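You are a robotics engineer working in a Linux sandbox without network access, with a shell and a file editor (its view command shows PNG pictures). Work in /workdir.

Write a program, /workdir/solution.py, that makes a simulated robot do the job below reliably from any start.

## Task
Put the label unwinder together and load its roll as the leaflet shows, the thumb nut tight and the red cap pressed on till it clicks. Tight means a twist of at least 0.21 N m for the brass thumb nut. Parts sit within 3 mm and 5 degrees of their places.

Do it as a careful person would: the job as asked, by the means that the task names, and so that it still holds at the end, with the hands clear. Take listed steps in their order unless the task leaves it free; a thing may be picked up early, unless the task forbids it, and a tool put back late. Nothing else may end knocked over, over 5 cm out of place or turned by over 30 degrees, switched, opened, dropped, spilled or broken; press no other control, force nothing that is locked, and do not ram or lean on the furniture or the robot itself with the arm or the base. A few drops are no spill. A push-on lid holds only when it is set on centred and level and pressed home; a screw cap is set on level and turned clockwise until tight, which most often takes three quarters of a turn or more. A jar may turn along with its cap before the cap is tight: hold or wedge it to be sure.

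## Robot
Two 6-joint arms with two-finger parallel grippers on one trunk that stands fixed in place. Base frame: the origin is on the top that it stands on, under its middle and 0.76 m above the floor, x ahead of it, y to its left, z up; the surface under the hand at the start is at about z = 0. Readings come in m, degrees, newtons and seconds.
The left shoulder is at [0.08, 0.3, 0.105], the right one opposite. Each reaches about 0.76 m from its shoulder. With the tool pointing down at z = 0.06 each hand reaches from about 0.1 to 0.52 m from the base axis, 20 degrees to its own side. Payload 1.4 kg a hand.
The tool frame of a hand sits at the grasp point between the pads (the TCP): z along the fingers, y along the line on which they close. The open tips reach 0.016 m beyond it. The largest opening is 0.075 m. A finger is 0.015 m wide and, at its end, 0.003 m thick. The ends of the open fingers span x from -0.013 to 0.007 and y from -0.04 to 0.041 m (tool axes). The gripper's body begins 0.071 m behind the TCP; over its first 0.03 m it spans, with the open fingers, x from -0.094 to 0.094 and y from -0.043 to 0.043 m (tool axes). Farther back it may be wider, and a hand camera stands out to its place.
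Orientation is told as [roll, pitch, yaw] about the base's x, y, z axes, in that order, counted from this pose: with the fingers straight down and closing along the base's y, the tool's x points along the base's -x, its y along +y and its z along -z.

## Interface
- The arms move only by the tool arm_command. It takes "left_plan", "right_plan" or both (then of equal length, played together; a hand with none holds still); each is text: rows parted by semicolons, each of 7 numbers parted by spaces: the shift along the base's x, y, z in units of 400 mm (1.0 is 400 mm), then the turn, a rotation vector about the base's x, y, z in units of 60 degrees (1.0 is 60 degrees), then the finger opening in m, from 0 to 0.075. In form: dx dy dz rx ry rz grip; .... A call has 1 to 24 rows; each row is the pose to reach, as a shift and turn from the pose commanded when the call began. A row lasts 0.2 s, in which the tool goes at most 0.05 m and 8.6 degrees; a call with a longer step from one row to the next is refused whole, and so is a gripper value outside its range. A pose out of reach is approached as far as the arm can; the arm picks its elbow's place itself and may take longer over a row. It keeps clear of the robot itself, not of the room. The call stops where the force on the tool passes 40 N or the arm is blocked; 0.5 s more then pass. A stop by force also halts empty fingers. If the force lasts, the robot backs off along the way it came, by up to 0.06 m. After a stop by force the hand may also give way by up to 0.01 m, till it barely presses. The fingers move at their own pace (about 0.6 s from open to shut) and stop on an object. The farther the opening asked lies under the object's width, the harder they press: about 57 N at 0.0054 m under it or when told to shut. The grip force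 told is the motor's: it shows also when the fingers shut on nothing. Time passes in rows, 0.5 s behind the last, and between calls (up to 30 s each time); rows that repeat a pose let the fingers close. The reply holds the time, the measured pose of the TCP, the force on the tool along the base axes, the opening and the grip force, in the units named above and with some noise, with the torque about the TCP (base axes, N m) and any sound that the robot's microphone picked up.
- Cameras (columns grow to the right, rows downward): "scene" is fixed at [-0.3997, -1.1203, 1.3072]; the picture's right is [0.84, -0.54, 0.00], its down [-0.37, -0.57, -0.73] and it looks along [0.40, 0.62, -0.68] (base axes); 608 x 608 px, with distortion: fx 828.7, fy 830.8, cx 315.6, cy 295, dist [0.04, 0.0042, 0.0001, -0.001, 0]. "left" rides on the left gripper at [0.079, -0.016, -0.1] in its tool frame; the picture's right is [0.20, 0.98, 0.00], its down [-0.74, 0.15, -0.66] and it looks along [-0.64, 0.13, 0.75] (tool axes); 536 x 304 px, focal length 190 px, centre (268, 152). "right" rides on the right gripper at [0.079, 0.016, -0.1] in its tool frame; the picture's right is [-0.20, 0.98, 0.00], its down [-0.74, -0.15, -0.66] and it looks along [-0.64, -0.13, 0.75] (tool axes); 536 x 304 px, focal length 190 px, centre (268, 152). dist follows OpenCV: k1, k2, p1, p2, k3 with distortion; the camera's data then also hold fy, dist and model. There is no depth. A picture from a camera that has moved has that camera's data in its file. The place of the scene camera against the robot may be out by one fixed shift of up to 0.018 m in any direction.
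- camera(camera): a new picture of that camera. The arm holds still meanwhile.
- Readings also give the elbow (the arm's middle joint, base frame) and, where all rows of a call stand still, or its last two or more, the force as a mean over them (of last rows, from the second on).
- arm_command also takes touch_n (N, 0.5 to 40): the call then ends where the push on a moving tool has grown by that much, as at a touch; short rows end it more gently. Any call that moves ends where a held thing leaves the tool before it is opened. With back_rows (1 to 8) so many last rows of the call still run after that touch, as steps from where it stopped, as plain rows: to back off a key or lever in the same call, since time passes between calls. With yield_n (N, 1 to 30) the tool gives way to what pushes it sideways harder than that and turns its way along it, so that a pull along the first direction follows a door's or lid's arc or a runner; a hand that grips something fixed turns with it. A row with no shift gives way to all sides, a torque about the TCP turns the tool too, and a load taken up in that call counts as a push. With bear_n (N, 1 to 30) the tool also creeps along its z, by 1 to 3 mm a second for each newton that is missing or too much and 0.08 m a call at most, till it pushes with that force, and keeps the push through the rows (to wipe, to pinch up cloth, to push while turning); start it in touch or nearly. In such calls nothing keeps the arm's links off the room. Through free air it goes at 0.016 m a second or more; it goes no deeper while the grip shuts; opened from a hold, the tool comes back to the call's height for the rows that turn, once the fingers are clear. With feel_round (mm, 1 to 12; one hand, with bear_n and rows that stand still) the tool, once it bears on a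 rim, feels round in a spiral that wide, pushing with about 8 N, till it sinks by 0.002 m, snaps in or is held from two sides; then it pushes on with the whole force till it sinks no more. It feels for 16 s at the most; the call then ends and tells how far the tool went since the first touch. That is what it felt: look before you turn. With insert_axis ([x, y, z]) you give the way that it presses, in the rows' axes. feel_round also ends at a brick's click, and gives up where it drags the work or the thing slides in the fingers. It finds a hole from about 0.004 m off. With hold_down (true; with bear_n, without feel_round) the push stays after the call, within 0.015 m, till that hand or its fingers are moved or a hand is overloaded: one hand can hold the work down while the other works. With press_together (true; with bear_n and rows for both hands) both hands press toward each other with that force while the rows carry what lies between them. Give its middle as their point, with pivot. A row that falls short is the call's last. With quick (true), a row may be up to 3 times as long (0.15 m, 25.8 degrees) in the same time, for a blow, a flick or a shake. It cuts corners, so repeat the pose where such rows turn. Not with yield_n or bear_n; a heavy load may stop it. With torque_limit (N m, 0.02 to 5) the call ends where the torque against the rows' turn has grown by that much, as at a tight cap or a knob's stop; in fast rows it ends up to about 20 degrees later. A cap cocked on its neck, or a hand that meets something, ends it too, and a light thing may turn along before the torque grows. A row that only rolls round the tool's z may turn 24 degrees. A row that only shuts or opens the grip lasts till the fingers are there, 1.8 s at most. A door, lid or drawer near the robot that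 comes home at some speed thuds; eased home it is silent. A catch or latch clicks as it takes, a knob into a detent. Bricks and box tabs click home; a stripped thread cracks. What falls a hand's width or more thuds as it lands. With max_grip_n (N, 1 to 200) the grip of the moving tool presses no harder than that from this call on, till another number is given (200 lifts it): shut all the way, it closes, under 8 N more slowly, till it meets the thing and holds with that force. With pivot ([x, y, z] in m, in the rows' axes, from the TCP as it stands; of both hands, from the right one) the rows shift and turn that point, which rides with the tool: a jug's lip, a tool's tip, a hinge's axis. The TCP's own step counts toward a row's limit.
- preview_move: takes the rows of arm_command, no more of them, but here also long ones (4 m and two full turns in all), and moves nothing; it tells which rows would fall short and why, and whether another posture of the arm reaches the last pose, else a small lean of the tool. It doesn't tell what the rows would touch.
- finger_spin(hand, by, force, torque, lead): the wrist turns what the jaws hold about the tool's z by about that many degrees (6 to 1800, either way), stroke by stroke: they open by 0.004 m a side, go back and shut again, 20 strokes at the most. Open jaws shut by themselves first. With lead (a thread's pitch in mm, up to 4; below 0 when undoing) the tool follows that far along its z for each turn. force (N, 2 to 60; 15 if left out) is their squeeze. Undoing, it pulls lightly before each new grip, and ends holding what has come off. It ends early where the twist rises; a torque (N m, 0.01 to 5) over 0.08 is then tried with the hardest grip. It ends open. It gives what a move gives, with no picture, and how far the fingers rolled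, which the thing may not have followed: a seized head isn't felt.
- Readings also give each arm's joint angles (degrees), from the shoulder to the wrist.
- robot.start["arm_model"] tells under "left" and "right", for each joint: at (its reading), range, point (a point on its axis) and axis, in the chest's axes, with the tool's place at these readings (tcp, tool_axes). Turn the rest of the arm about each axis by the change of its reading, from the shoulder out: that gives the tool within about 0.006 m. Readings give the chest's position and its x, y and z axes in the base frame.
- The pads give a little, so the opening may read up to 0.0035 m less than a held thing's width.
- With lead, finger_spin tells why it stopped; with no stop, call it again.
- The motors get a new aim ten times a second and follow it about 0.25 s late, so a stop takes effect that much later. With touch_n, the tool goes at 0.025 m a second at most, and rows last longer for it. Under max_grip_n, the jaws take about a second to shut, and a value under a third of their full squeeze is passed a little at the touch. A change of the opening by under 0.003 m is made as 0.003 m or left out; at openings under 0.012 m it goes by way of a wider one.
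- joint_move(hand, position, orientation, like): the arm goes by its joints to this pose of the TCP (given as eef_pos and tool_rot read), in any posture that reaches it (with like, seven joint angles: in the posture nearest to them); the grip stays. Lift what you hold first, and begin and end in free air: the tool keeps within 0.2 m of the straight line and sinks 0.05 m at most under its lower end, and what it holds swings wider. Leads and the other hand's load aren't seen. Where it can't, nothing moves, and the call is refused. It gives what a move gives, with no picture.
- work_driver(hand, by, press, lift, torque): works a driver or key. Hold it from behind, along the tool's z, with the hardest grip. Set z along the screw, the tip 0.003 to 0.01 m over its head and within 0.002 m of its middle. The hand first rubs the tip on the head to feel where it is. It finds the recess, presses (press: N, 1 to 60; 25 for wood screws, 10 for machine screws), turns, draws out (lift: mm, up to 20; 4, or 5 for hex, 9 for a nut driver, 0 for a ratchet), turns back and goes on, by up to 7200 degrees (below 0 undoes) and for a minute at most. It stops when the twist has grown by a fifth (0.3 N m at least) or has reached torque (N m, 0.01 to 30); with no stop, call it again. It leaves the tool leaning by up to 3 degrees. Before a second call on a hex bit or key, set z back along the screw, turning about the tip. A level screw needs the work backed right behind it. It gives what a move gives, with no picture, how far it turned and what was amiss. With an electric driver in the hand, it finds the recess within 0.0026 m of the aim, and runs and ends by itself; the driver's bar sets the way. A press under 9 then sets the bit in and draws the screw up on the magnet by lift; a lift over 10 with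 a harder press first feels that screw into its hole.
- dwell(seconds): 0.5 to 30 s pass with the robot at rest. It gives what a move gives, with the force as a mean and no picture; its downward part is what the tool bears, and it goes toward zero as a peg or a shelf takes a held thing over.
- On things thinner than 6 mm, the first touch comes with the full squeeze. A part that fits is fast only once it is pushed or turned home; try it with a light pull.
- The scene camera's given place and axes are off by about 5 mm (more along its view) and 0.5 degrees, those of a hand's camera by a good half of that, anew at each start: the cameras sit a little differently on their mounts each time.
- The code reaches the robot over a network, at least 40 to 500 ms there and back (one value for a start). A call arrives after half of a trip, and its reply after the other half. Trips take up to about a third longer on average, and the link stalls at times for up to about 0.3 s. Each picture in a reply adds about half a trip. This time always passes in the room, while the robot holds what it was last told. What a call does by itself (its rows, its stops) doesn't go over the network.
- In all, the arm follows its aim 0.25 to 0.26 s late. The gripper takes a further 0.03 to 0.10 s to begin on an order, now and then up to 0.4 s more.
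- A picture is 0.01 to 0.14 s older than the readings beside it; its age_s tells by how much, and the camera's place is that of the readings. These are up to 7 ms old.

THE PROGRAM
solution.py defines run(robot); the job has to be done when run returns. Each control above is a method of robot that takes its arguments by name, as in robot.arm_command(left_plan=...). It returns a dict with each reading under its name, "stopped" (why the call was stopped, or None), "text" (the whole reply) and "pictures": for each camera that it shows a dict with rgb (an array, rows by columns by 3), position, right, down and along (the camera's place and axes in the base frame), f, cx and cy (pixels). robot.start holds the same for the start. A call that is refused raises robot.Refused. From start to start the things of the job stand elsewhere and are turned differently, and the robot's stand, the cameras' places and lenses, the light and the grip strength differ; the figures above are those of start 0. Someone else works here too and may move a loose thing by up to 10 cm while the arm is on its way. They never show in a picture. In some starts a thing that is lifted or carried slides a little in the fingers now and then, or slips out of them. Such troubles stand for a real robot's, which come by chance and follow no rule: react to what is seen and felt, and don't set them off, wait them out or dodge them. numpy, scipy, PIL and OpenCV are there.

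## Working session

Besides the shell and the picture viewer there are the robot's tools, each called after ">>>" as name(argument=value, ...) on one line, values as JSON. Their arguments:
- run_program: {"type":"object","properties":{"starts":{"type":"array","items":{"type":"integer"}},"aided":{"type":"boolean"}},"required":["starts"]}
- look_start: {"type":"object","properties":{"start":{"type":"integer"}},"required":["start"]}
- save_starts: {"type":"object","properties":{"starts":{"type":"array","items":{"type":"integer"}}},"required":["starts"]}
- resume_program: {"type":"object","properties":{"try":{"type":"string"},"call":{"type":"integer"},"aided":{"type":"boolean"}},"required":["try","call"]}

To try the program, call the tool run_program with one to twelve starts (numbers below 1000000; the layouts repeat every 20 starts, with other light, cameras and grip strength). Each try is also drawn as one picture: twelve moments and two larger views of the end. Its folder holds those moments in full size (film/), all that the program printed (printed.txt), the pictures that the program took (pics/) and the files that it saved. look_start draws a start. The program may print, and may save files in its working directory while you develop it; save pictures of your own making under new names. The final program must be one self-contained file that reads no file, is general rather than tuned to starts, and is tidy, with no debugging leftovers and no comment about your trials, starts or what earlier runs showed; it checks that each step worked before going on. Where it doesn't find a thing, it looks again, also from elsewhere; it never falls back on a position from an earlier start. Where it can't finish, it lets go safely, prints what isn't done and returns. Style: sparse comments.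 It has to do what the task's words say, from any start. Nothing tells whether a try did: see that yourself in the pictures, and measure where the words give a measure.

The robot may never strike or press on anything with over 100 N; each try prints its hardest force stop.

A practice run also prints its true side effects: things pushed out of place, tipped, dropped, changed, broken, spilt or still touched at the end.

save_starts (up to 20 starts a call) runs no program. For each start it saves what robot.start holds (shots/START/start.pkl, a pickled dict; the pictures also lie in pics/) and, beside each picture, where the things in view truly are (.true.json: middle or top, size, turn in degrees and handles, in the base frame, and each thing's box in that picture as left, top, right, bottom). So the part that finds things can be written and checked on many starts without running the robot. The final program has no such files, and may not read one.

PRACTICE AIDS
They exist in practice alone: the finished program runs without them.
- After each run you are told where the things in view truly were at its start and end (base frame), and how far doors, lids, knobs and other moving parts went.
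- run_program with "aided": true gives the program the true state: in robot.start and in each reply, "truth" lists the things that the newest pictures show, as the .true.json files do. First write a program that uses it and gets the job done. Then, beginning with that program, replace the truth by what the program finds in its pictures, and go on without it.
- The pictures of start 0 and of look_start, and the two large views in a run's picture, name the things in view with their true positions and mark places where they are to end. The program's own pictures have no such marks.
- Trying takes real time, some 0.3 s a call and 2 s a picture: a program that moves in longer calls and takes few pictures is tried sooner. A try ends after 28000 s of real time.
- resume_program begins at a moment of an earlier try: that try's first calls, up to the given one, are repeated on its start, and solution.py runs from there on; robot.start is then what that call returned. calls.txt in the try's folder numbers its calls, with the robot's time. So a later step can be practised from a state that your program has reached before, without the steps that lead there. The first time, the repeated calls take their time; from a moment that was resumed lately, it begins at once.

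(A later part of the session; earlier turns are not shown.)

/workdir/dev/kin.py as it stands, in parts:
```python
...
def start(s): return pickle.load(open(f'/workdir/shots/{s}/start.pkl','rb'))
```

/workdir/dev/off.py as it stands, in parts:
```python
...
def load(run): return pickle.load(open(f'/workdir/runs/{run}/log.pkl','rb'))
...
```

```bash
cd /workdir/dev && cat b_vision.py
```

```text
class Outline:
    """Points on a thing's edges. Polarity 1 is brighter inside, -1 darker inside, 0 either."""

    def __init__(self):
        self.pieces = []

    def add(self, points, tangents, polarity=0, bias=0.2):
        count = len(points)
        self.pieces.append((points, unit(np.broadcast_to(tangents, (count, 3))), np.full(count, polarity),
                            np.full(count, bias), np.full(count, len(self.pieces))))

    def line(self, start, end, step=2 * MM, **kind):
        start, end = np.asarray(start, float), np.asarray(end, float)
        count = max(2, int(np.linalg.norm(end - start) / step))
        self.add(start + np.outer((np.arange(count) + 0.5) / count, end - start), end - start, **kind)

    def arc(self, centre, radius, middle=0.0, half=np.pi, **kind):
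        count = int(np.clip(2 * half * radius / (1.5 * MM), 10, 72))
        angles = middle + half * (2 * (np.arange(count) + 0.5) / count - 1)
        radial = np.c_[np.cos(angles), np.sin(angles), np.zeros(count)]
        self.add(centre + radius * radial, np.cross(UP, radial), **kind)

    def cylinder(self, axis, radius, low, high, eye, rims=True, bias=0.2):
        offset = eye[:2] - axis[:2]
        facing = np.arctan2(offset[1], offset[0])
        half = np.arccos(min(1.0, radius / max(np.hypot(*offset), 1e-6)))
        foot, top = np.r_[axis[:2], low], np.r_[axis[:2], high]
        tall = high - low > 5 * MM
        if rims:
            self.arc(top, radius, facing + np.pi, np.pi - half, bias=bias)
        if half > 0.3 and tall:
            if rims:
                self.arc(top, radius, facing, half, bias=2 * bias)
                self.arc(foot, radius, facing, half, bias=2 * bias)
            for sign in (1, -1):
                side = radius * heading(facing + sign * half)
                self.line(foot + side + 2 * MM * UP, top + side - 2 * MM * UP, bias=bias * 1.5)
        elif half > 0.3 and rims:
            self.arc(top, radius, facing, half, bias=4 * bias)

    def arrays(self):
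        return [np.concatenate(column) for column in zip(*self.pieces)]


class Thing:
    """A rigid thing that lies in the room, sits on another thing or is held by a hand."""

    def __init__(self, belief, name):
        self.belief, self.name = belief, name
        self.index = belief.add(np.zeros(6))
        self.parent, self.anchor = None, None

    def put(self, anchor, shift, tilt=0.0, spin=0.0, parent=None):
        self.parent, self.anchor = parent, anchor
        self.belief.reset(self.index, 0.0, np.r_[np.broadcast_to(shift, 3), tilt, tilt, spin])

    def local(self, x):
        return self.anchor @ frame(x[self.index[:3]], rot(x[self.index[3:]]))

    def pose(self, x=None):
        x = self.belief.mean if x is None else x
        return self.local(x) if self.parent is None else self.parent.pose(x) @ self.local(x)

    def variables(self):
        return np.r_[self.index, self.parent.index] if isinstance(self.parent, Thing) else self.index


class Part(Thing):
    """Coaxial cylinders (radius, bottom, top), with the origin in the middle of the underside."""

    def __init__(self, belief, name, sections, bore, tint=None):
        super().__init__(belief, name)
        self.tint = tint
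        self.solids = [(np.zeros(2), *(np.array(section) * MM)) for section in sections]
        self.bore = bore * MM
        self.radius = self.solids[0][1]
        _, self.grip_radius, self.grip_bottom, self.height = self.solids[-1]

    def looks_right(self, colour):
        """Whether the colours' ratios of red and of blue to green lie in the part's ranges."""
        ratios = np.log((colour[..., [0, 2]] + 5) / (colour[..., [1]] + 5))
        low, high = np.array(self.tint).T
        return ((ratios > low) & (ratios < high)).all(axis=-1)

    def outline(self, eye):
        outline = Outline()
        for solid in self.solids:
            outline.cylinder(*solid, eye)
        if self.bore:
            outline.arc(self.height * UP, self.bore, polarity=-1, bias=0.4)
        return outline


class Base(Thing):
    solids = [(SPINDLE[:2], 3.8 * MM, PLATE_TOP, SPINDLE[2]),
              (POST[:2], 8 * MM, PLATE_TOP, FOOT_TOP),
              (POST[:2], 2.8 * MM, FOOT_TOP, POST[2])]
    corners = np.c_[PLATE_HALF * [[-1, -1], [1, -1], [1, 1], [-1, 1]], np.full(4, PLATE_TOP)]
    with_posts = True

    def outline(self, eye):
        outline = Outline()
        for start, end in zip(self.corners, np.roll(self.corners, -1, axis=0)):
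            side_shows = (eye - start) @ np.cross(end - start, UP) > 0
            outline.line(start, end, step=3 * MM, polarity=1, bias=0.4 if side_shows else 0.12)
        if self.with_posts:
            for solid in self.solids[::2]:
                outline.cylinder(*solid, eye, rims=False, bias=0.4)
        return outline


FINGER = np.array([[x, y, z] for x, z, thick in [(-7, 12, 2), (5, 12, 2), (8, 5, 3), (-15, 1, 3), (9, -25, 9),
                                                 (10, -66, 25), (-62, -66, 25)] for y in (0, thick)]) * MM
FINGER_FACES = ConvexHull(FINGER).equations


def behind_cylinder(points, eye, axis, radius, low, high):
    """Whether the sight lines from the points to the eye pass through an upright cylinder."""
    ray = eye - points
    rise = np.where(np.abs(ray[:, 2]) < 1e-9, 1e-9, ray[:, 2])
    ends = np.sort(np.c_[low - points[:, 2], high - points[:, 2]] / rise[:, None], axis=1)
    first, last = np.maximum(ends[:, 0], 0), np.minimum(ends[:, 1], 1)
    offset = points[:, :2] - axis
    nearest = np.clip(-np.sum(offset * ray[:, :2], axis=1) / np.sum(ray[:, :2] ** 2, axis=1), first, last)
    return (first < last) & (np.linalg.norm(offset + nearest[:, None] * ray[:, :2], axis=1) < radius)


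def behind_fingers(points, eye, opening, margin):
    """The same for the two fingers, in the tool frame."""
    hidden = np.zeros(len(points), bool)
    for sign in (1, -1):
        start, end = (np.atleast_2d(p) * [1, sign, 1] - [0, opening / 2, 0] for p in (points, eye))
        out_start, out_end = (p @ FINGER_FACES[:, :3].T + FINGER_FACES[:, 3] - margin for p in (start, end))
        cross = out_start / (out_start - out_end + 1e-12)
        enter = np.where(out_start > 0, np.where(out_end > 0, 2, cross), 0).max(axis=1)
        leave = np.where(out_end > 0, cross, 1).min(axis=1)
        hidden |= enter < leave
    return hidden


class Shot:
    """A hand camera's picture with the readings that go with it."""

    BODY_ROW = 228

    def __init__(self, picture, hand):
        self.hand, self.opening = hand, hand.opening
        self.rgb = np.asarray(picture["rgb"], np.float32)
        self.focal, self.centre = picture["f"], np.array([picture["cx"], picture["cy"]], float)
        axes = rot(rotvec(np.array([picture[key] for key in ("right", "down", "along")]).T))
        read = frame(picture["position"], axes) @ inverse(hand.errors.nominal_mount)
        self.posture = Posture(hand.chain, hand.angles, read)

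    def camera(self, x):
        return self.hand.errors.tool(self.posture, x) @ self.hand.errors.camera(x)

    def view(self, thing, x):
        """The thing's pose in the camera's frame."""
        if thing.parent is self.hand:
            return inverse(self.hand.errors.camera(x)) @ thing.local(x)
        return inverse(self.camera(x)) @ thing.pose(x)

    def pixels(self, points):
        return points[..., :2] / np.maximum(points[..., 2:], 1e-3) * self.focal + self.centre

    def sample(self, pixels, image=None):
        grid = (pixels - 0.5).astype(np.float32)
        return cv2.remap(self.rgb if image is None else image, grid[..., 0], grid[..., 1], cv2.INTER_LINEAR,
                         borderMode=cv2.BORDER_REPLICATE)

    def clear(self, points, x, margin=2 * MM):
        """Whether points in the camera's frame are in the picture and not behind the hand."""
        pixels = self.pixels(points)
        inside = (points[:, 2] > 0.02) & (pixels > 2.5).all(axis=1) & (pixels[:, 0] < self.rgb.shape[1] - 2.5)
        mount = self.hand.errors.camera(x)
        return inside & (pixels[:, 1] < self.BODY_ROW) & ~behind_fingers(
            apply(mount, points), mount[:3, 3], self.opening, margin)

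    def find_edges(self, pixels, normals, polarity, reach):
        """Offsets along the normals to the likeliest edges, and their strengths."""
        step = 0.5
        along = np.arange(-np.ceil(reach) - 2, np.ceil(reach) + 2.1, step)
        grid = pixels[:, None] + along[:, None] * normals[:, None]
        sideways = normals[:, None, ::-1] * [-1, 1]
        profile = sum(self.sample(grid + k * sideways) for k in (-1, 0, 1)) / 3
        slope = gaussian_filter1d(profile, 1.3, axis=1, order=1, mode="nearest") / step
        strength = np.where(polarity[:, None] == 0, np.sqrt(np.mean(slope ** 2, axis=2)),
                            -polarity[:, None] * slope.mean(axis=2))
        middle = strength[:, 1:-1]
        peak = (middle >= strength[:, :-2]) & (middle > strength[:, 2:]) & (np.abs(along[1:-1]) <= reach + 0.5)
        rating = np.where(peak, middle * np.exp(-(along[1:-1] / reach) ** 2), 0)
        rows, best = np.arange(len(pixels)), rating.argmax(axis=1) + 1
        before, top, after = (strength[rows, best + k] for k in (-1, 0, 1))
        offset = along[best] + step * np.clip((before - after) / (2 * (before - 2 * top + after) - 1e-9), -1, 1)
        return offset, np.where(rating.max(axis=1) > 0, top, 0)


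class Trace:
    """A thing's visible edge points in one picture and where the picture has them."""

    def __init__(self, shot, thing, others, x, reach):
        self.shot, self.thing = shot, thing
        view = shot.view(thing, x)
        columns = thing.outline(inverse(view)[:3, 3]).arrays()
        points = apply(view, columns[0])
        seen = shot.clear(points, x, -0.7 * MM if thing.parent is shot.hand else 2 * MM)
        for other in others:
            to_other = inverse(shot.view(other, x))
            grow = -0.3 * MM if other is thing else 1.2 * MM
            for axis, radius, low, high in other.solids:
                seen &= ~behind_cylinder(apply(to_other, points), to_other[:3, 3], axis, radius + grow,
                                         low + 0.2 * MM, high - 0.2 * MM)
        self.share = seen.mean()
        self.points, tangents, polarity, self.bias, self.group = (column[seen] for column in columns)
        pixels = shot.pixels(points[seen])
        direction = unit(shot.pixels(apply(view, self.points + tangents * 1e-4)) - pixels)
        self.normals = direction[:, ::-1] * [-1, 1]
        offset, self.strength = (shot.find_edges(pixels, self.normals, polarity, reach) if seen.any()
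                                 else np.zeros((2, 0)))
        self.found = pixels + offset[:, None] * self.normals

    def misses(self, x):
        pixels = self.shot.pixels(apply(self.shot.view(self.thing, x), self.points))
        return np.sum((self.found - pixels) * self.normals, axis=1)

    def support(self, x):
        """The share of the visible points that lie on an edge."""
        good = (np.abs(self.misses(x)) < 0.9) & (self.strength > 2)
        return good.mean() if len(good) >= 12 else 0.0

    def normal_equations(self, x, index, reach):
        misses = self.misses(x)
        jacobian = np.zeros((len(misses), len(index)))
        for column, variable in enumerate(index):
            nudged = x.copy()
            nudged[variable] += 1e-6
            jacobian[:, column] = (misses - self.misses(nudged)) / 1e-6
        variance = 0.3 ** 2 + (2.5 / np.maximum(self.strength, 0.1)) ** 2 + (reach / 8) ** 2
        weight = (self.strength > 1.5) / variance / (1 + (misses / max(0.6, reach / 3)) ** 2)
        table = np.c_[jacobian, misses]
        moments = table.T @ (table * weight[:, None])
        for group in np.unique(self.group):
            # All points of one edge share an unknown bias, which is taken out here.
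            rows = self.group == group
            total = weight[rows] @ table[rows]
            moments -= np.outer(total, total) / (weight[rows].sum() + 1 / self.bias[rows][0] ** 2)
        return moments[:-1, :-1], moments[:-1, -1]


class Fit:
    """The update of the belief that fits some things' outlines to a picture."""

    def __init__(self, belief, shot, things, others=(), reach=3.0, guess=None):
        self.belief = belief
        index = np.unique(np.concatenate([shot.hand.errors.index] + [thing.variables() for thing in things]))
        prior, x = belief.cov[np.ix_(index, index)], belief.mean.copy() if guess is None else guess.copy()
        others = list(things) + [other for other in others if other not in things]
        reaches = [reach]
        while reaches[-1] > 1.6:
            reaches.append(max(1.5, reaches[-1] * 0.65))
        for reach in reaches + [1.5]:
            traces = [Trace(shot, thing, others, x, reach) for thing in things]
            for _ in range(2):
                information, pull = map(sum, zip(*(trace.normal_equations(x, index, reach) for trace in traces)))
                pull = pull + information @ (x - belief.mean)[index]
                shrink = np.linalg.inv(np.eye(len(index)) + information @ prior)
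                x = belief.mean + belief.cov[:, index] @ shrink @ pull
        self.x = x
        self.cov = belief.cov - belief.cov[:, index] @ shrink @ information @ belief.cov[index]
        self.surprise = float(np.sqrt(max(0.0, (shrink @ pull) @ prior @ (shrink @ pull))))
        self.traces = dict(zip(things, traces))
        self.support = {thing: trace.support(x) for thing, trace in self.traces.items()}

    def accept(self):
        self.belief.mean, self.belief.cov = self.x, (self.cov + self.cov.T) / 2
```

```bash
cd /workdir/dev && cat c_find.py && cat off.py && cat exp_lib.py && cat t8.py && cat t9.py && cat mont.py
```

```text
def ground_points(shot, height, step):
    """Where the sight lines of a grid of pixels meet a level plane."""
    camera = shot.camera(shot.hand.errors.belief.mean)
    columns, rows = np.meshgrid(np.arange(2, shot.rgb.shape[1] - 2, step), np.arange(2, shot.BODY_ROW, step))
    rays = np.c_[(np.c_[columns.ravel(), rows.ravel()] - shot.centre) / shot.focal, np.ones(columns.size)]
    rays = rays @ camera[:3, :3].T
    rays = rays[unit(rays)[:, 2] < -0.3]
    return camera[:3, 3] + rays * (height - camera[2, 3]) / rays[:, 2:]


def spun(points, angles):
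    """The points turned about z by each of the angles."""
    cos, sin = np.cos(angles)[:, None], np.sin(angles)[:, None]
    x, y, z = points.T
    return np.stack([cos * x - sin * y, sin * x + cos * y, z + 0 * cos], axis=-1).astype(np.float32)


def peaks(scores, places, apart, count):
    chosen, scores = [], scores.copy()
    while len(chosen) < count and len(scores) and scores.max() > 0:
        chosen.append(scores.argmax())
        scores[np.linalg.norm(places - places[chosen[-1]], axis=1) < apart] = 0
    return chosen


def open_view(shot):
    """A picture that is 1 where the room shows and 0 on the hand."""
    rows, columns = np.mgrid[0:shot.rgb.shape[0]:2, 0:shot.rgb.shape[1]:2] + 1.0
    rays = np.c_[(np.c_[columns.ravel(), rows.ravel()] - shot.centre) / shot.focal, np.ones(rows.size)]
    clear = shot.clear(rays * 0.3, shot.hand.errors.belief.mean).reshape(rows.shape)
    return cv2.resize(clear.astype(np.float32), shot.rgb.shape[1::-1], interpolation=cv2.INTER_NEAREST)


def plate_candidates(shot, count=4):
    """Poses at which a bright rectangle of the plate's size stands out from the top."""
    to_camera = inverse(shot.camera(shot.hand.errors.belief.mean)).astype(np.float32)
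    grey, view = cv2.GaussianBlur(np.log(shot.rgb.mean(axis=2) + 10), (0, 0), 1.5), open_view(shot)
    places = ground_points(shot, PLATE_TOP, 5)
    places = places[np.linalg.norm(places - inverse(to_camera)[:3, 3], axis=1) < 0.6].astype(np.float32)
    rim = np.array([[x, y, 0] for x in np.linspace(-0.8, 0.8, 6) for y in (-1, 1)]
                   + [[x, y, 0] for x in (-1, 1) for y in np.linspace(-0.7, 0.7, 4)]) * np.r_[PLATE_HALF, 0]
    outward = np.where(np.abs(rim) >= np.r_[PLATE_HALF, 1] - 1e-6, np.sign(rim), 0) * 9 * MM
    yaws, scores = np.arange(0, 180, 6) * DEG, []
    for inner, outer in zip(spun(rim - outward, yaws), spun(rim + outward, yaws)):
        inner, outer = (shot.pixels(apply(to_camera, places[:, None] + ring)) for ring in (inner, outer))
        seen = shot.sample(inner, view) * shot.sample(outer, view)
        step = np.clip((shot.sample(inner, grey) - shot.sample(outer, grey)) / 0.6, -1, 1)
        scores.append((np.where(seen > 0.5, step - 0.3, 0)).mean(axis=1))
    scores = np.array(scores)
    return [frame(places[i] * [1, 1, 0], rot(UP * yaws[scores[:, i].argmax()]))
            for i in peaks(scores.max(axis=0), places, 0.04, count)]


def edge_tensor(shot):
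    """Per pixel, how clearly an edge runs there, as the cosine and sine of twice its normal's angle."""
    smooth = cv2.GaussianBlur(np.log(shot.rgb + 25), (0, 0), 0.9)
    across, down = (cv2.Sobel(smooth, cv2.CV_32F, *order) / 8 for order in ((1, 0), (0, 1)))
    xx, yy, xy = (cv2.GaussianBlur(product.mean(axis=2), (0, 0), 0.6)
                  for product in (across * across, down * down, across * down))
    return np.dstack([xx - yy, 2 * xy]) / (xx + yy + 0.025 ** 2)[..., None]


def face_ring(part):
    radius = (part.radius + max(part.bore, part.grip_radius * (len(part.solids) > 1))) / 2 + MM * (part.bore > 0.01)
    return np.array([radius * heading(angle) + part.solids[0][3] * UP for angle in np.arange(8) * np.pi / 4])


def part_candidates(shot, part, floor, near=None, within=0.15, count=3):
    """Places at which the part's outline and colour show, as (score, position), best first."""
    camera = shot.camera(shot.hand.errors.belief.mean)
    to_camera, eye = inverse(camera).astype(np.float32), camera[:3, 3]
    places = (ground_points(shot, floor + part.height, 1.5) - part.height * UP).astype(np.float32)
    keep = np.linalg.norm(places - eye, axis=1) < 0.55
    if near is not None:
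        keep &= np.linalg.norm((places - near)[:, :2], axis=1) < within
    places, view, scores = places[keep], open_view(shot), []
    if not len(places):
        return []
    standard_eye = np.array([0.16, 0, 0.2])
    points, tangents = part.outline(standard_eye).arrays()[:2]
    seen = ~np.any([behind_cylinder(points, standard_eye, axis, radius - 0.3 * MM, low, high - 0.2 * MM)
                    for axis, radius, low, high in part.solids], axis=0)
    chosen = np.flatnonzero(seen)[np.linspace(0, seen.sum() - 1, 40).astype(int)]
    points, tangents, tensor = points[chosen], tangents[chosen], edge_tensor(shot)
    for batch in np.array_split(places, len(places) // 8000 + 1):
        ring = shot.pixels(apply(to_camera, batch[:, None] + face_ring(part).astype(np.float32)))
        shows = shot.sample(ring, view) > 0.5
        colour = (shot.sample(ring) * shows[..., None]).sum(axis=1) / np.maximum(shows.sum(axis=1), 1)[:, None]
        likely = part.looks_right(colour) & (shows.sum(axis=1) >= 4)
        score = np.zeros(len(batch))
        if likely.any():
            batch, colour = batch[likely], colour[likely]
            facing = np.arctan2(eye[1] - batch[:, 1], eye[0] - batch[:, 0])
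            pixels, ahead = (shot.pixels(apply(to_camera, batch[:, None] + spun(p, facing)))
                             for p in (points, points + tangents * MM))
            u, v = np.moveaxis(unit(ahead - pixels), -1, 0)
            edges = shot.sample(pixels, tensor)
            match = (edges[..., 0] * (v * v - u * u) - edges[..., 1] * 2 * u * v) * shot.sample(pixels, view)
            score[likely] = match.mean(axis=1)
            if part.bore:
                middle = shot.sample(shot.pixels(apply(to_camera, batch[:, None] + part.height * UP)))[:, 0]
                darkness = np.clip(2 * (1 - (middle.mean(axis=1) + 5) / (colour.mean(axis=1) + 5)), 0, 1)
                score[likely] *= 0.6 + 0.4 * darkness
        scores.append(score)
    scores = np.concatenate(scores)
    return [(scores[i], places[i].astype(float)) for i in peaks(scores, places, part.radius, count)]
import importlib,sys,os,time,pickle,json
import numpy as np,cv2
from mont import mont
np.set_printoptions(suppress=True,linewidth=200)
def build(*parts):
    src=''.join(open('/workdir/dev/'+p).read() for p in parts);open('/tmp/sol.py','w').write(src)
    sys.path.insert(0,'/tmp');sys.dont_write_bytecode=True;return importlib.import_module('sol')
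def load(run): return pickle.load(open(f'/workdir/runs/{run}/log.pkl','rb'))
def shots(log,cam=None):
    out=[];last=None
    for n,k,o in log:
        if 'left_eef_pos' in o: last=o
        if n=='camera' and (cam is None or k['camera']==cam): out.append((k['camera'],o['pictures'][k['camera']],last,o.get('truth')))
    return out
def truth(s):
    T={}
    for c in ['scene','left','right']:
        for t in json.load(open(f'/workdir/shots/{s}/pics/000_{c}.true.json'))['things']: T[t['name']]=t
    return T
def draw(S,shot,fit,k=4,gamma=.7,box=None):
    im=cv2.resize((255*(shot.rgb[:,:,::-1]/255)**gamma).astype(np.uint8),None,fx=k,fy=k,interpolation=cv2.INTER_CUBIC)
    allp=[]
    for th,tr in fit.traces.items():
        px=shot.pixels(S.apply(shot.view(th,fit.x),tr.points));m=tr.misses(fit.x);allp.append(px)
        for p,e,s in zip(px,m,tr.strength):
            cv2.circle(im,tuple(int(v) for v in np.round((p*k-.5)*16)),12,(0,255,0) if abs(e)<.9 and s>2 else (0,0,255),-1,cv2.LINE_AA,4)
    if box:
        c=np.concatenate(allp);c=(c.min(0)+c.max(0))/2 if len(c) else np.array([268,152])
        x=int(np.clip(c[0]-box/2,0,536-box));y=int(np.clip(c[1]-box/2,0,304-box));im=im[y*k:(y+box)*k,x*k:(x+box)*k]
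    return im
import numpy as np, pickle, os, sys, time
from scipy.spatial.transform import Rotation as Rot
DOWN=np.diag([-1.,1,-1])
def rpy(r): return Rot.from_euler('xyz',r,degrees=True).as_matrix()@DOWN
def rv(v): return Rot.from_rotvec(v).as_matrix()
def ori(yaw,pitch=0,roll=0): return rpy([roll,-pitch,yaw])
AX={'left':np.array([.06,.3]),'right':np.array([.06,-.3])}
class Bot:
    def __init__(s,robot):
        s.r=robot; s.last=robot.start; s.log=[('start',{},robot.start)]; s.grip={'left':.075,'right':.075}; s.T={}
        s.note(robot.start)
    def note(s,o):
        for t in (o.get('truth') or []) if isinstance(o.get('truth'),list) else (o.get('truth') or {}).get('things',[]): s.T[t['name']]=t
    def call(s,name,**k):
        o=getattr(s.r,name)(**k); s.log.append((name,k,o)); s.note(o)
        if 'left_eef_pos' in o: s.last=o
        return o
    def pose(s,h): return np.array(s.last[h+'_eef_pos']),rpy(s.last[h+'_tool_rot'])
    def rows(s,h,rows,**k):
        txt='; '.join(' '.join('%.5f'%v for v in [*(np.array(d)/.4),*(np.degrees(w)/60),g]) for d,w,g in rows)
        return s.call('arm_command',**{h+'_plan':txt},**k)
    def shift(s,h,d,w=(0,0,0),grip=None,step=.04,hold=0,**k):
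        if grip is not None: s.grip[h]=grip
        d=np.array(d,float);w=np.array(w,float)
        n=int(max(1,np.ceil(np.linalg.norm(d)/step),np.ceil(np.degrees(np.linalg.norm(w))/8)))
        return s.rows(h,[(d*min(i,n)/n,w*min(i,n)/n,s.grip[h]) for i in range(1,n+1+hold)],**k)
    def go(s,h,p,R=None,it=1,**k):
        for i in range(it):
            p0,R0=s.pose(h)
            w=np.zeros(3) if R is None else Rot.from_matrix(R@R0.T).as_rotvec()
            o=s.shift(h,np.array(p)-p0,w,**k)
            p1,R1=s.pose(h)
            if o['stopped']: print(h,'go',np.round(p,3),'err mm',((p1-p)*1e3).round(1),'deg',None if R is None else np.degrees(Rot.from_matrix(R1@R.T).as_rotvec()).round(1),'F',o[h+'_ft_force'],o['stopped'],list(o.get('pictures',{})),o['t'])
        return o
    def az(s,h,p): d=np.array(p[:2])-AX[h]; return np.degrees(np.arctan2(d[1],d[0]))
    def pic(s,c): return s.call('camera',camera=c)
    def save(s): pickle.dump(s.log,open('log.pkl','wb'))
from off import *
S=build('a_core.py','b_vision.py','c_find.py');MM=S.MM;DEG=S.DEG
class H:
    def __init__(s,B,st,side): s.side=side;s.chain=S.Chain(st,side);s.errors=S.ArmErrors(B,side)
    def shot(s,p,o):
        s.opening=o[s.side+'_opening'];s.angles=np.array(o[s.side+'_joint angles'])[S.JOINTS]*DEG;s.errors.moved_to(s.angles);return S.Shot(p,s)
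G=[(-.3,.3),(-.35,.4)]
dims={'brake collar':([(16.5,0,12)],4.4,G),'red post cap':([(9,0,16)],0,[(.45,3),(-.4,.4)]),'brass thumb nut':([(14.3,0,16)],4,[(0,.55),(-2,-.25)]),'guide roller':([(11,0,50)],3.4,G),'blank label roll':([(29,0,42)],12.7,G),'blue hub flange':([(48,0,3),(12,3,26)],4.4,[(-1.5,-.05),(.25,1.5)]),'orange top flange':([(48,0,3),(15,3,17)],4.4,[(.25,1.5),(-2,-.15)])}
if __name__=='__main__':
  for s in [0,6,8,17,18]:
    log=load(f'005_start{s}');B=S.Belief();Hs={h:H(B,log[0][2],h) for h in ['left','right']}
    for k,(h,p,o,tr) in enumerate(shots(log)[1:]):
        if k>3: continue
        sh=Hs[h].shot(p,o);t=time.time();T={t['name']:t for t in tr}
        base=S.Base(B,'base');base.with_posts=False;out=[]
        for c in S.plate_candidates(sh):
            base.put(c,[.01,.01,0],0,5*DEG);f=S.Fit(B,sh,[base],reach=12);P=base.pose(f.x)
            b=T.get('unwinder base');e=np.round((P[:2,3]-b['centre'][:2])*1e3) if b else None
            out.append('%s sup%.2f sh%.2f su%.1f'%(e,f.support[base],f.traces[base].share,f.surprise))
        print(s,k,'%.1fs'%(time.time()-t),out)
from t8 import *
def process(run,verbose=True):
    log=load(run);B=S.Belief();Hs={h:H(B,log[0][2],h) for h in ['left','right']}
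    base=S.Base(B,'base');parts={n:S.Part(B,n,*d) for n,d in dims.items()};rec=[];seen=set();TT={}
    SS=[s for s in shots(log) if s[0]!='scene']
    for s in SS: TT.update({t['name']:t for t in s[3]})
    b=TT['unwinder base'];A=S.frame([*b['centre'][:2],0],S.rot([0,0,b['yaw']*DEG]));base.put(A,[.0004,.0004,0],0,.3*DEG)
    for n,P in parts.items(): P.put(S.frame([*TT[n]['centre'][:2],.004]),[.0004,.0004,0])
    for k,(h,p,o,tr) in enumerate(SS):
        if (h,k) in [('right',0),('right',1)]: continue
        sh=Hs[h].shot(p,o);out=[];things=[]
        base.with_posts=False
        t=S.Trace(sh,base,[],B.mean,2)
        if t.share>.6 and np.linalg.norm(sh.view(base,B.mean)[:3,3])<.45:
            f=S.Fit(B,sh,[base],reach=20 if h not in seen else 6)
            out.append('base %.2f %.1f'%(f.support[base],f.surprise))
            if f.support[base]>.9: f.accept();seen.add(h);rec.append((sh,f.traces[base]))
        for n,P in parts.items():
            v=sh.view(P,B.mean)[:3,3]
            if np.linalg.norm(v)>.36 or S.Trace(sh,P,[],B.mean,2).share<.6: continue
            C=S.part_candidates(sh,P,.004,P.anchor[:3,3],.12)
            if not C: out.append(n[:7]+' none');continue
            e=C[0][1]-P.anchor[:3,3]
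            g=B.mean.copy();g[P.index[:2]]=e[:2]
            if np.linalg.norm(e)>.04: out.append(n[:7]+' WRONG %.2f'%C[0][0]);continue
            f=S.Fit(B,sh,[P],list(parts.values()),reach=2.5,guess=g)
            out.append('%s %.2f/%.2f e%.0f s%.2f %.1f'%(n[:7],C[0][0],C[1][0] if len(C)>1 else 0,np.linalg.norm(e)*1e3,f.support[P],f.surprise))
            if f.support[P]>.6: f.accept();rec.append((sh,f.traces[P]))
        if verbose: print(k,h[0],' | '.join(out))
    return B,Hs,base,parts,rec
if __name__=='__main__':
    for s in [0,6]:
        B,Hs,base,parts,rec=process(f'005_start{s}')
        for h in Hs:
            E=Hs[h].errors
            print(h,*[(B.mean[i]/u).round(1) for n,i,u in [('off',E.offset,DEG),('sag',E.sag,DEG),('mt',E.mount[:3],MM),('mr',E.mount[3:],DEG),('bt',E.stand[:3],MM),('br',E.stand[3:],DEG)]])
import sys,cv2,numpy as np
def mont(ims,cols,out,scale=1):
    ims=[cv2.resize(i,None,fx=scale,fy=scale,interpolation=cv2.INTER_CUBIC if scale>1 else cv2.INTER_AREA) if scale!=1 else i for i in ims]
    h=max(i.shape[0] for i in ims);w=max(i.shape[1] for i in ims);rows=-(-len(ims)//cols)
    W=np.zeros((h*rows,w*cols,3),np.uint8)
    for k,i in enumerate(ims): W[h*(k//cols):h*(k//cols)+i.shape[0],w*(k%cols):w*(k%cols)+i.shape[1]]=i
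    cv2.imwrite(out,W)
if __name__=='__main__':
    mont([cv2.imread(f) for f in sys.argv[4:]],int(sys.argv[2]),sys.argv[1],float(sys.argv[3]))
```

```bash
cd /workdir/dev && cat e3.py e4.py t14.py t11.py; ls /workdir /workdir/start0/pics /workdir/runs/005_start0 /workdir/runs/005_start0/pics; python3 -c "
import pickle
s=pickle.load(open('/workdir/shots/0/start.pkl','rb'))
print(s.keys()); import json; print(json.dumps(s['arm_model']['right']))
print(s['text'][:1500])"
```

```text
def run(robot):
    b=Bot(robot)
    try:
        for h in ['right','left']:
            p0,R0=b.pose(h);az=b.az(h,p0);r=np.linalg.norm(p0[:2]-AX[h])
            b.go(h,p0+[0,0,.03],ori(az,10))
            b.go(h,np.r_[AX[h]+(p0[:2]-AX[h])*.2/r,.19],ori(az,12))
        b.pic('scene')
        def pol(h,r,az,z,yaw=0,pit=10,rol=0,pic=True):
            a0=b.az(h,b.pose(h)[0]);r0=np.linalg.norm(b.pose(h)[0][:2]-AX[h])
            n=int(abs(az-a0)/45)
            for i in range(1,n+1):
                a=a0+(az-a0)*i/(n+1);b.go(h,np.r_[AX[h]+.22*np.array([np.cos(np.radians(a)),np.sin(np.radians(a))]),.18],ori(a,12))
            b.go(h,np.r_[AX[h]+r*np.array([np.cos(np.radians(az)),np.sin(np.radians(az))]),z],ori(az+yaw,pit,rol))
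            if pic: b.pic(h)
        def at(h,p): return np.linalg.norm(np.array(p[:2])-AX[h]),b.az(h,p)
        h='right'
        for az in [-45,0,35,65]: pol(h,.18,az,.18,pit=10)
        r,az=at(h,b.T['unwinder base']['centre'])
        for dr,z,yaw,pit,rol in [(0,.17,0,8,0),(0,.145,45,5,0),(0,.145,-45,5,0),(-.08,.145,0,25,0),(0,.135,0,0,0)]: pol(h,max(r+dr,.12),az,z,yaw,pit,rol)
        # small steps
        p0,R0=b.pose(h);u=np.array([np.cos(np.radians(az)),np.sin(np.radians(az)),0]);v=np.array([-u[1],u[0],0])
        if STEPS:
            for d in [v,u]:
                for s in [1,1,1,1,-1,-1,-1,-1,-1,-1,1,1]:
                    b.shift(h,d*s*.001);b.pic(h)
        r,az=at(h,b.T['unwinder parts tray']['centre'])
        pol(h,.25,az,.17,0,10,pic=False)
        for dr,z,yaw,pit in [(-.06,.16,0,12),(0,.1,0,12),(-.03,.1,35,8)]: pol(h,r+dr,az,z,yaw,pit)
        pol(h,.22,az,.18,0,12,pic=False);pol(h,.2,-10,.18,0,12,pic=False)
        h='left'
        for az in [0,-35,-65]: pol(h,.18,az,.18,pit=10)
        r,az=at(h,b.T['unwinder base']['centre'])
        if r<.42:
            for dr,z,yaw,pit,rol in [(0,.17,0,12,0),(0,.145,45,8,0),(0,.145,-45,8,0),(-.08,.145,0,25,0),(-.02,.135,0,5,0)]: pol(h,r+dr,az,z,yaw,pit,rol)
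        r,az=at(h,b.T['flange tray']['centre'])
        pol(h,.25,az,.17,0,10,pic=False)
        for dr,z,yaw,pit in [(-.03,.16,0,10),(.06,.1,0,12),(-.06,.1,-20,8)]: pol(h,r+dr,az,z,yaw,pit)
    finally: b.save()
def run(robot):
    b=Bot(robot)
    try:
        h='right'
        p0,R0=b.pose(h);az=b.az(h,p0);r=np.linalg.norm(p0[:2]-AX[h])
        b.go(h,np.r_[AX[h]+(p0[:2]-AX[h])*.2/r,.19],ori(az,12))
        c=np.array(b.T['unwinder base']['centre']);az=b.az(h,c)
        u=np.array([np.cos(np.radians(az)),np.sin(np.radians(az)),0]);v=np.array([-u[1],u[0],0])
        b.go(h,np.r_[AX[h]+.2*u[:2],.19],ori(az,12));b.pic(h)
        c=np.array(b.T['unwinder base']['centre'])
        for yaw in (40,-40,0):
            b.go(h,np.r_[c[:2]-.02*u[:2],.145],ori(az+yaw,10));b.pic(h)
        for d in [v,u]:
            for s in [1,1,1,1,-1,-1,-1,-1,-1,-1,1,1]:
                b.shift(h,d*s*.001);b.pic(h)
        for s in [1,-1,1,-1]:
            b.shift(h,[0,0,s*.01]);b.pic(h)
        for s in range(3):
            b.shift(h,[0,0,0]);b.pic(h)
    finally: b.save()
from t8 import *
log=load('006_start13');B=S.Belief();h='right';Hd=H(B,log[0][2],h);base=S.Base(B,'base');base.with_posts=False
SS=shots(log)
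cmds=[k for n,k,o in log if n=='arm_command'][-31:]
cum=np.zeros(3)
for k,(h,p,o,tr) in enumerate(SS):
    sh=Hd.shot(p,o)
    if k==0:
        base.put(S.plate_candidates(sh)[0],[.03,.03,0],0,10*DEG)
    if k>=4: B.loosen(Hd.errors.play,np.array([.2,.1,.1,.1,.1,.1])*DEG)
    f=S.Fit(B,sh,[base],reach=12 if k<3 else 4);f.accept()
    T=Hd.errors.tool(sh.posture,B.mean);R=sh.posture.read
    if k==3:
        T0,R0=T,R;az=Hd.chain.polar(T[:3,3])[1];M=S.rot([0,0,az]);E0=np.array(o['right_eef_pos']);q0=Hd.angles
    if k>3:
        cum+=np.array(cmds[k-4]['right_plan'].split(';')[-1].split()[:3],float)*.4
        g=lambda v:str((v@M*1e3).round(1))
        print('cmd',g(cum),'eef',g(o['right_eef_pos']-E0),'camread',g(R[:3,3]-R0[:3,3]),'seen',g(T[:3,3]-T0[:3,3]),'dq',((Hd.angles-q0)/DEG).round(1),'%.2f'%f.support[base])
import pickle,numpy as np
np.set_printoptions(suppress=True,linewidth=200)
data=pickle.load(open('/tmp/lin.pkl','rb'));DEG=np.pi/180;MM=1e-3
def cols(p,read,cam0):
    c=(read[:3,3]+cam0[:3,3])/2;P,A,q=p['points'],p['axes'],p['angles'];Rt=p['read'][:3,:3]
    tw=lambda a,pt:np.r_[np.cross(a,c-pt),a]
    J=np.array([tw(a,pt) for a,pt in zip(A,P)]).T;I=np.eye(3);Z=np.zeros((3,3))
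    u=lambda v:v/np.linalg.norm(v)
    C={'off':J,'sag':J*p['levers'],'mt':np.vstack([Rt,Z]),'mr':np.vstack([Z,Rt]),
     'bt':np.vstack([I,Z]),'br':np.array([tw(I[0],P[0]),tw(I[1],P[0])]).T,
     'len':np.array([np.r_[u(P[i+1]-P[i]),0,0,0] for i in (1,2,3)]).T,
     'gain':J*(q-np.array([0,.3,1.4,1.3,1.57,0])),'sin':np.c_[J*np.sin(q),J*np.cos(q)],'sin2':np.c_[J*np.sin(2*q),J*np.cos(2*q)],
     'skew':np.array([tw(u(P[i+1]-P[i]),P[i]) for i in (1,2,3)]+[tw(u(np.cross(P[i+1]-P[i],A[i])),P[i]) for i in (1,2,3)]).T,
     'play':J,'free':np.eye(6)}
    return C
def evid(sig,show=False):
    tot=0
    for s,h,rows,sg in data:
        keys=[k for k in sig if k not in('play','free')];C0=cols(*rows[0][2:5])
        sd=np.concatenate([np.broadcast_to(sig[k],C0[k].shape[1]) for k in keys]);ng=len(sd)
        pl=np.r_[np.broadcast_to(sig['play'],6),[sig['free']]*3,[sig['free']*5]*3]
        sd=np.r_[sd,sg,np.tile(pl,len(rows))];n=len(sd);H=np.zeros((n,n));g=np.zeros(n)
        for i,(A,b,p,read,cam0,d) in enumerate(rows):
            C=cols(p,read,cam0);M=np.zeros((len(b),n));M[:6,:ng]=np.concatenate([C[k] for k in keys],1)
            M[6:,ng:ng+len(sg)]=np.eye(len(sg));o=ng+len(sg)+12*i;M[:6,o:o+12]=np.c_[C['play'],C['free']]
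            M=M*sd;H+=M.T@A@M;g+=M.T@b
        z=np.linalg.solve(H+np.eye(n),g);tot+=-g@z/2+np.linalg.slogdet(H+np.eye(n))[1]/2
        if show:
            x=z*sd;o=0;out=[]
            for k in keys:
                m=C0[k].shape[1];out.append(k+str((x[o:o+m]/(MM if k in('mt','bt','len') else DEG)).round(1)));o+=m
            print(s,h,*out)
    return tot
if __name__=='__main__':
    base={'off':2*DEG,'sag':4*DEG,'mt':2*MM,'mr':.35*DEG,'play':.1*DEG,'free':.05*MM}
    e0=evid(base);print('base',0)
    for k,vs in [('play',[.05*DEG,.2*DEG,.3*DEG]),('free',[.3*MM,.6*MM]),('bt',[1*MM,3*MM]),('br',[.2*DEG,.6*DEG]),('len',[1*MM,3*MM]),('gain',[.3*DEG,1*DEG]),('sin',[.3*DEG,1*DEG]),('sin2',[.2*DEG,.5*DEG]),('skew',[.2*DEG,.6*DEG]),('sag',[1*DEG,10*DEG])]:
        print(k,[round(evid({**base,k:v})-e0,1) for v in vs])
/workdir:
dev
pics
runs
shots
solution.py
start0

/workdir/runs/005_start0:
calls.txt
film
film.png
log.pkl
pics
printed.txt
solution.py

/workdir/runs/005_start0/pics:
000_left.json
000_left.png
000_right.json
000_right.png
000_scene.json
000_scene.png
006_scene.json
006_scene.png
009_right.json
009_right.png
012_right.json
012_right.png
014_right.json
014_right.png
016_right.json
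016_right.png
019_right.json
019_right.png
021_right.json
021_right.png
024_right.json
024_right.png
026_right.json
026_right.png
028_right.json
028_right.png
033_right.json
033_right.png
035_right.json
035_right.png
038_right.json
038_right.png
042_left.json
042_left.png
045_left.json
045_left.png
047_left.json
047_left.png
049_left.json
049_left.png
052_left.json
052_left.png
054_left.json
054_left.png
057_left.json
057_left.png
059_left.json
059_left.png
064_left.json
064_left.png
066_left.json
066_left.png
068_left.json
068_left.png

/workdir/start0/pics:
000_left.json
000_left.png
000_right.json
000_right.png
000_scene.json
000_scene.png
dict_keys(['stopped', 'text', 't', 'left_eef_pos', 'left_tool_rot', 'left_ft_force', 'left_wrist_torque', 'left_opening', 'left_finger_force', 'left_joint angles', 'left_elbow', 'right_eef_pos', 'right_tool_rot', 'right_ft_force', 'right_wrist_torque', 'right_opening', 'right_finger_force', 'right_joint angles', 'right_elbow', 'chest position', 'chest axes', 'pictures', 'arm_model'])
{"at": [0.38, 26.67, 0.0, 71.64, 83.02, 89.63, 0.35], "range": [[-148.0, 173.0], [-88.0, 118.0], [0.0, 0.0], [2.0, 175.0], [-88.0, 88.0], [2.0, 178.0], [-118.0, 118.0]], "point": [[0.06, -0.3, -0.0409], [0.08, -0.2998, 0.0], [0.08, -0.2998, 0.0], [0.1985, -0.299, 0.236], [0.4496, -0.2974, 0.2599], [0.4874, -0.2971, 0.185], [0.447, -0.2972, 0.1506]], "axis": [[0.0, 0.0, 1.0], [-0.0067, 1.0, 0.0], [0.0, 0.0, 0.0], [-0.0067, 1.0, 0.0], [-0.0067, 1.0, 0.0], [-0.9997, -0.0067, 0.0232], [-0.0233, 0.0063, -0.9997]], "slides": [false, false, false, false, false, false, false], "tcp": [0.4, -0.2964, 0.0207], "tool_axes": [[-0.9997, -0.0006, 0.0233], [-0.0004, 1.0, 0.0063], [-0.0233, 0.0063, -0.9997]]}
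t: 0.0
left_eef_pos: [0.3972, 0.2965, 0.1184]
left_tool_rot: [-0.3, 1.5, 0.1]
left_ft_force: [0.0, 0.6, 0.2]
left_wrist_torque: [0.03, -0.04, 0.01]
left_opening: 0.075
left_finger_force: 0.2
left_joint angles: [0.4, 26.0, 0.0, 74.3, 81.2, 89.7, 0.5]
left_elbow: [0.1959, 0.2991, 0.3419]
right_eef_pos: [0.3999, -0.2964, 0.1258]
right_tool_rot: [0.4, 1.3, 0.0]
right_ft_force: [0.6, 0.0, 0.5]
right_wrist_torque: [-0.02, -0.01, -0.02]
right_opening: 0.075
right_finger_force: 0.0
right_joint angles: [0.4, 26.7, 0.0, 71.6, 83.0, 89.6, 0.4]
right_elbow: [0.1981, -0.299, 0.341]
chest position: [-0.0002, 0.0001, 0.105]
chest axes: [[1.0, 0.0, 0.0], [0.0, 1.0, 0.0], [0.0, 0.0, 1.0]]
```

View /workdir/start0/pics/000_scene.png

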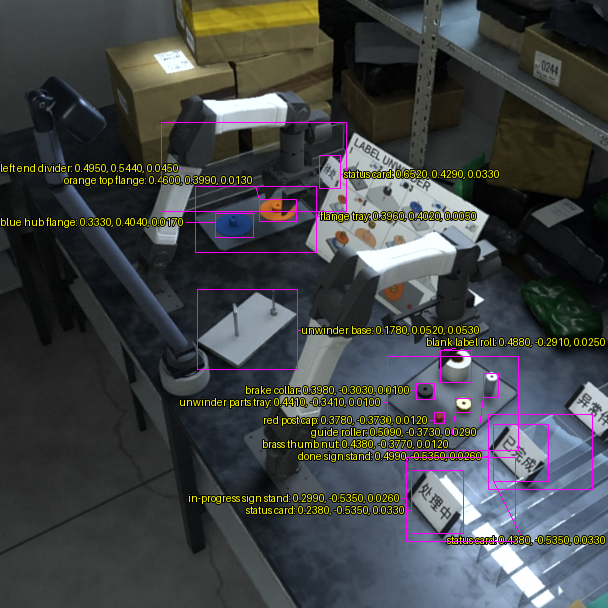

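```bash
cd /workdir/dev && P=../runs/005_start0/pics; python3 mont.py /tmp/m.png 2 1.4 $P/019_right.png $P/028_right.png $P/033_right.png $P/035_right.png $P/064_left.png $P/066_left.png; cat ../runs/005_start0/calls.txt | head -20
```

```text
1 1.1 s arm_command
2 2.6 s arm_command
3 3.7 s arm_command
4 5.3 s arm_command
5 5.5 s camera
6 7.0 s arm_command
7 8.4 s arm_command
8 8.6 s camera
9 10.7 s arm_command
10 10.9 s camera
11 12.8 s arm_command
12 13.0 s camera
13 14.6 s arm_command
14 14.9 s camera
15 16.7 s arm_command
16 16.9 s camera
17 19.0 s arm_command
18 19.2 s camera
19 22.4 s arm_command
20 22.7 s camera
```

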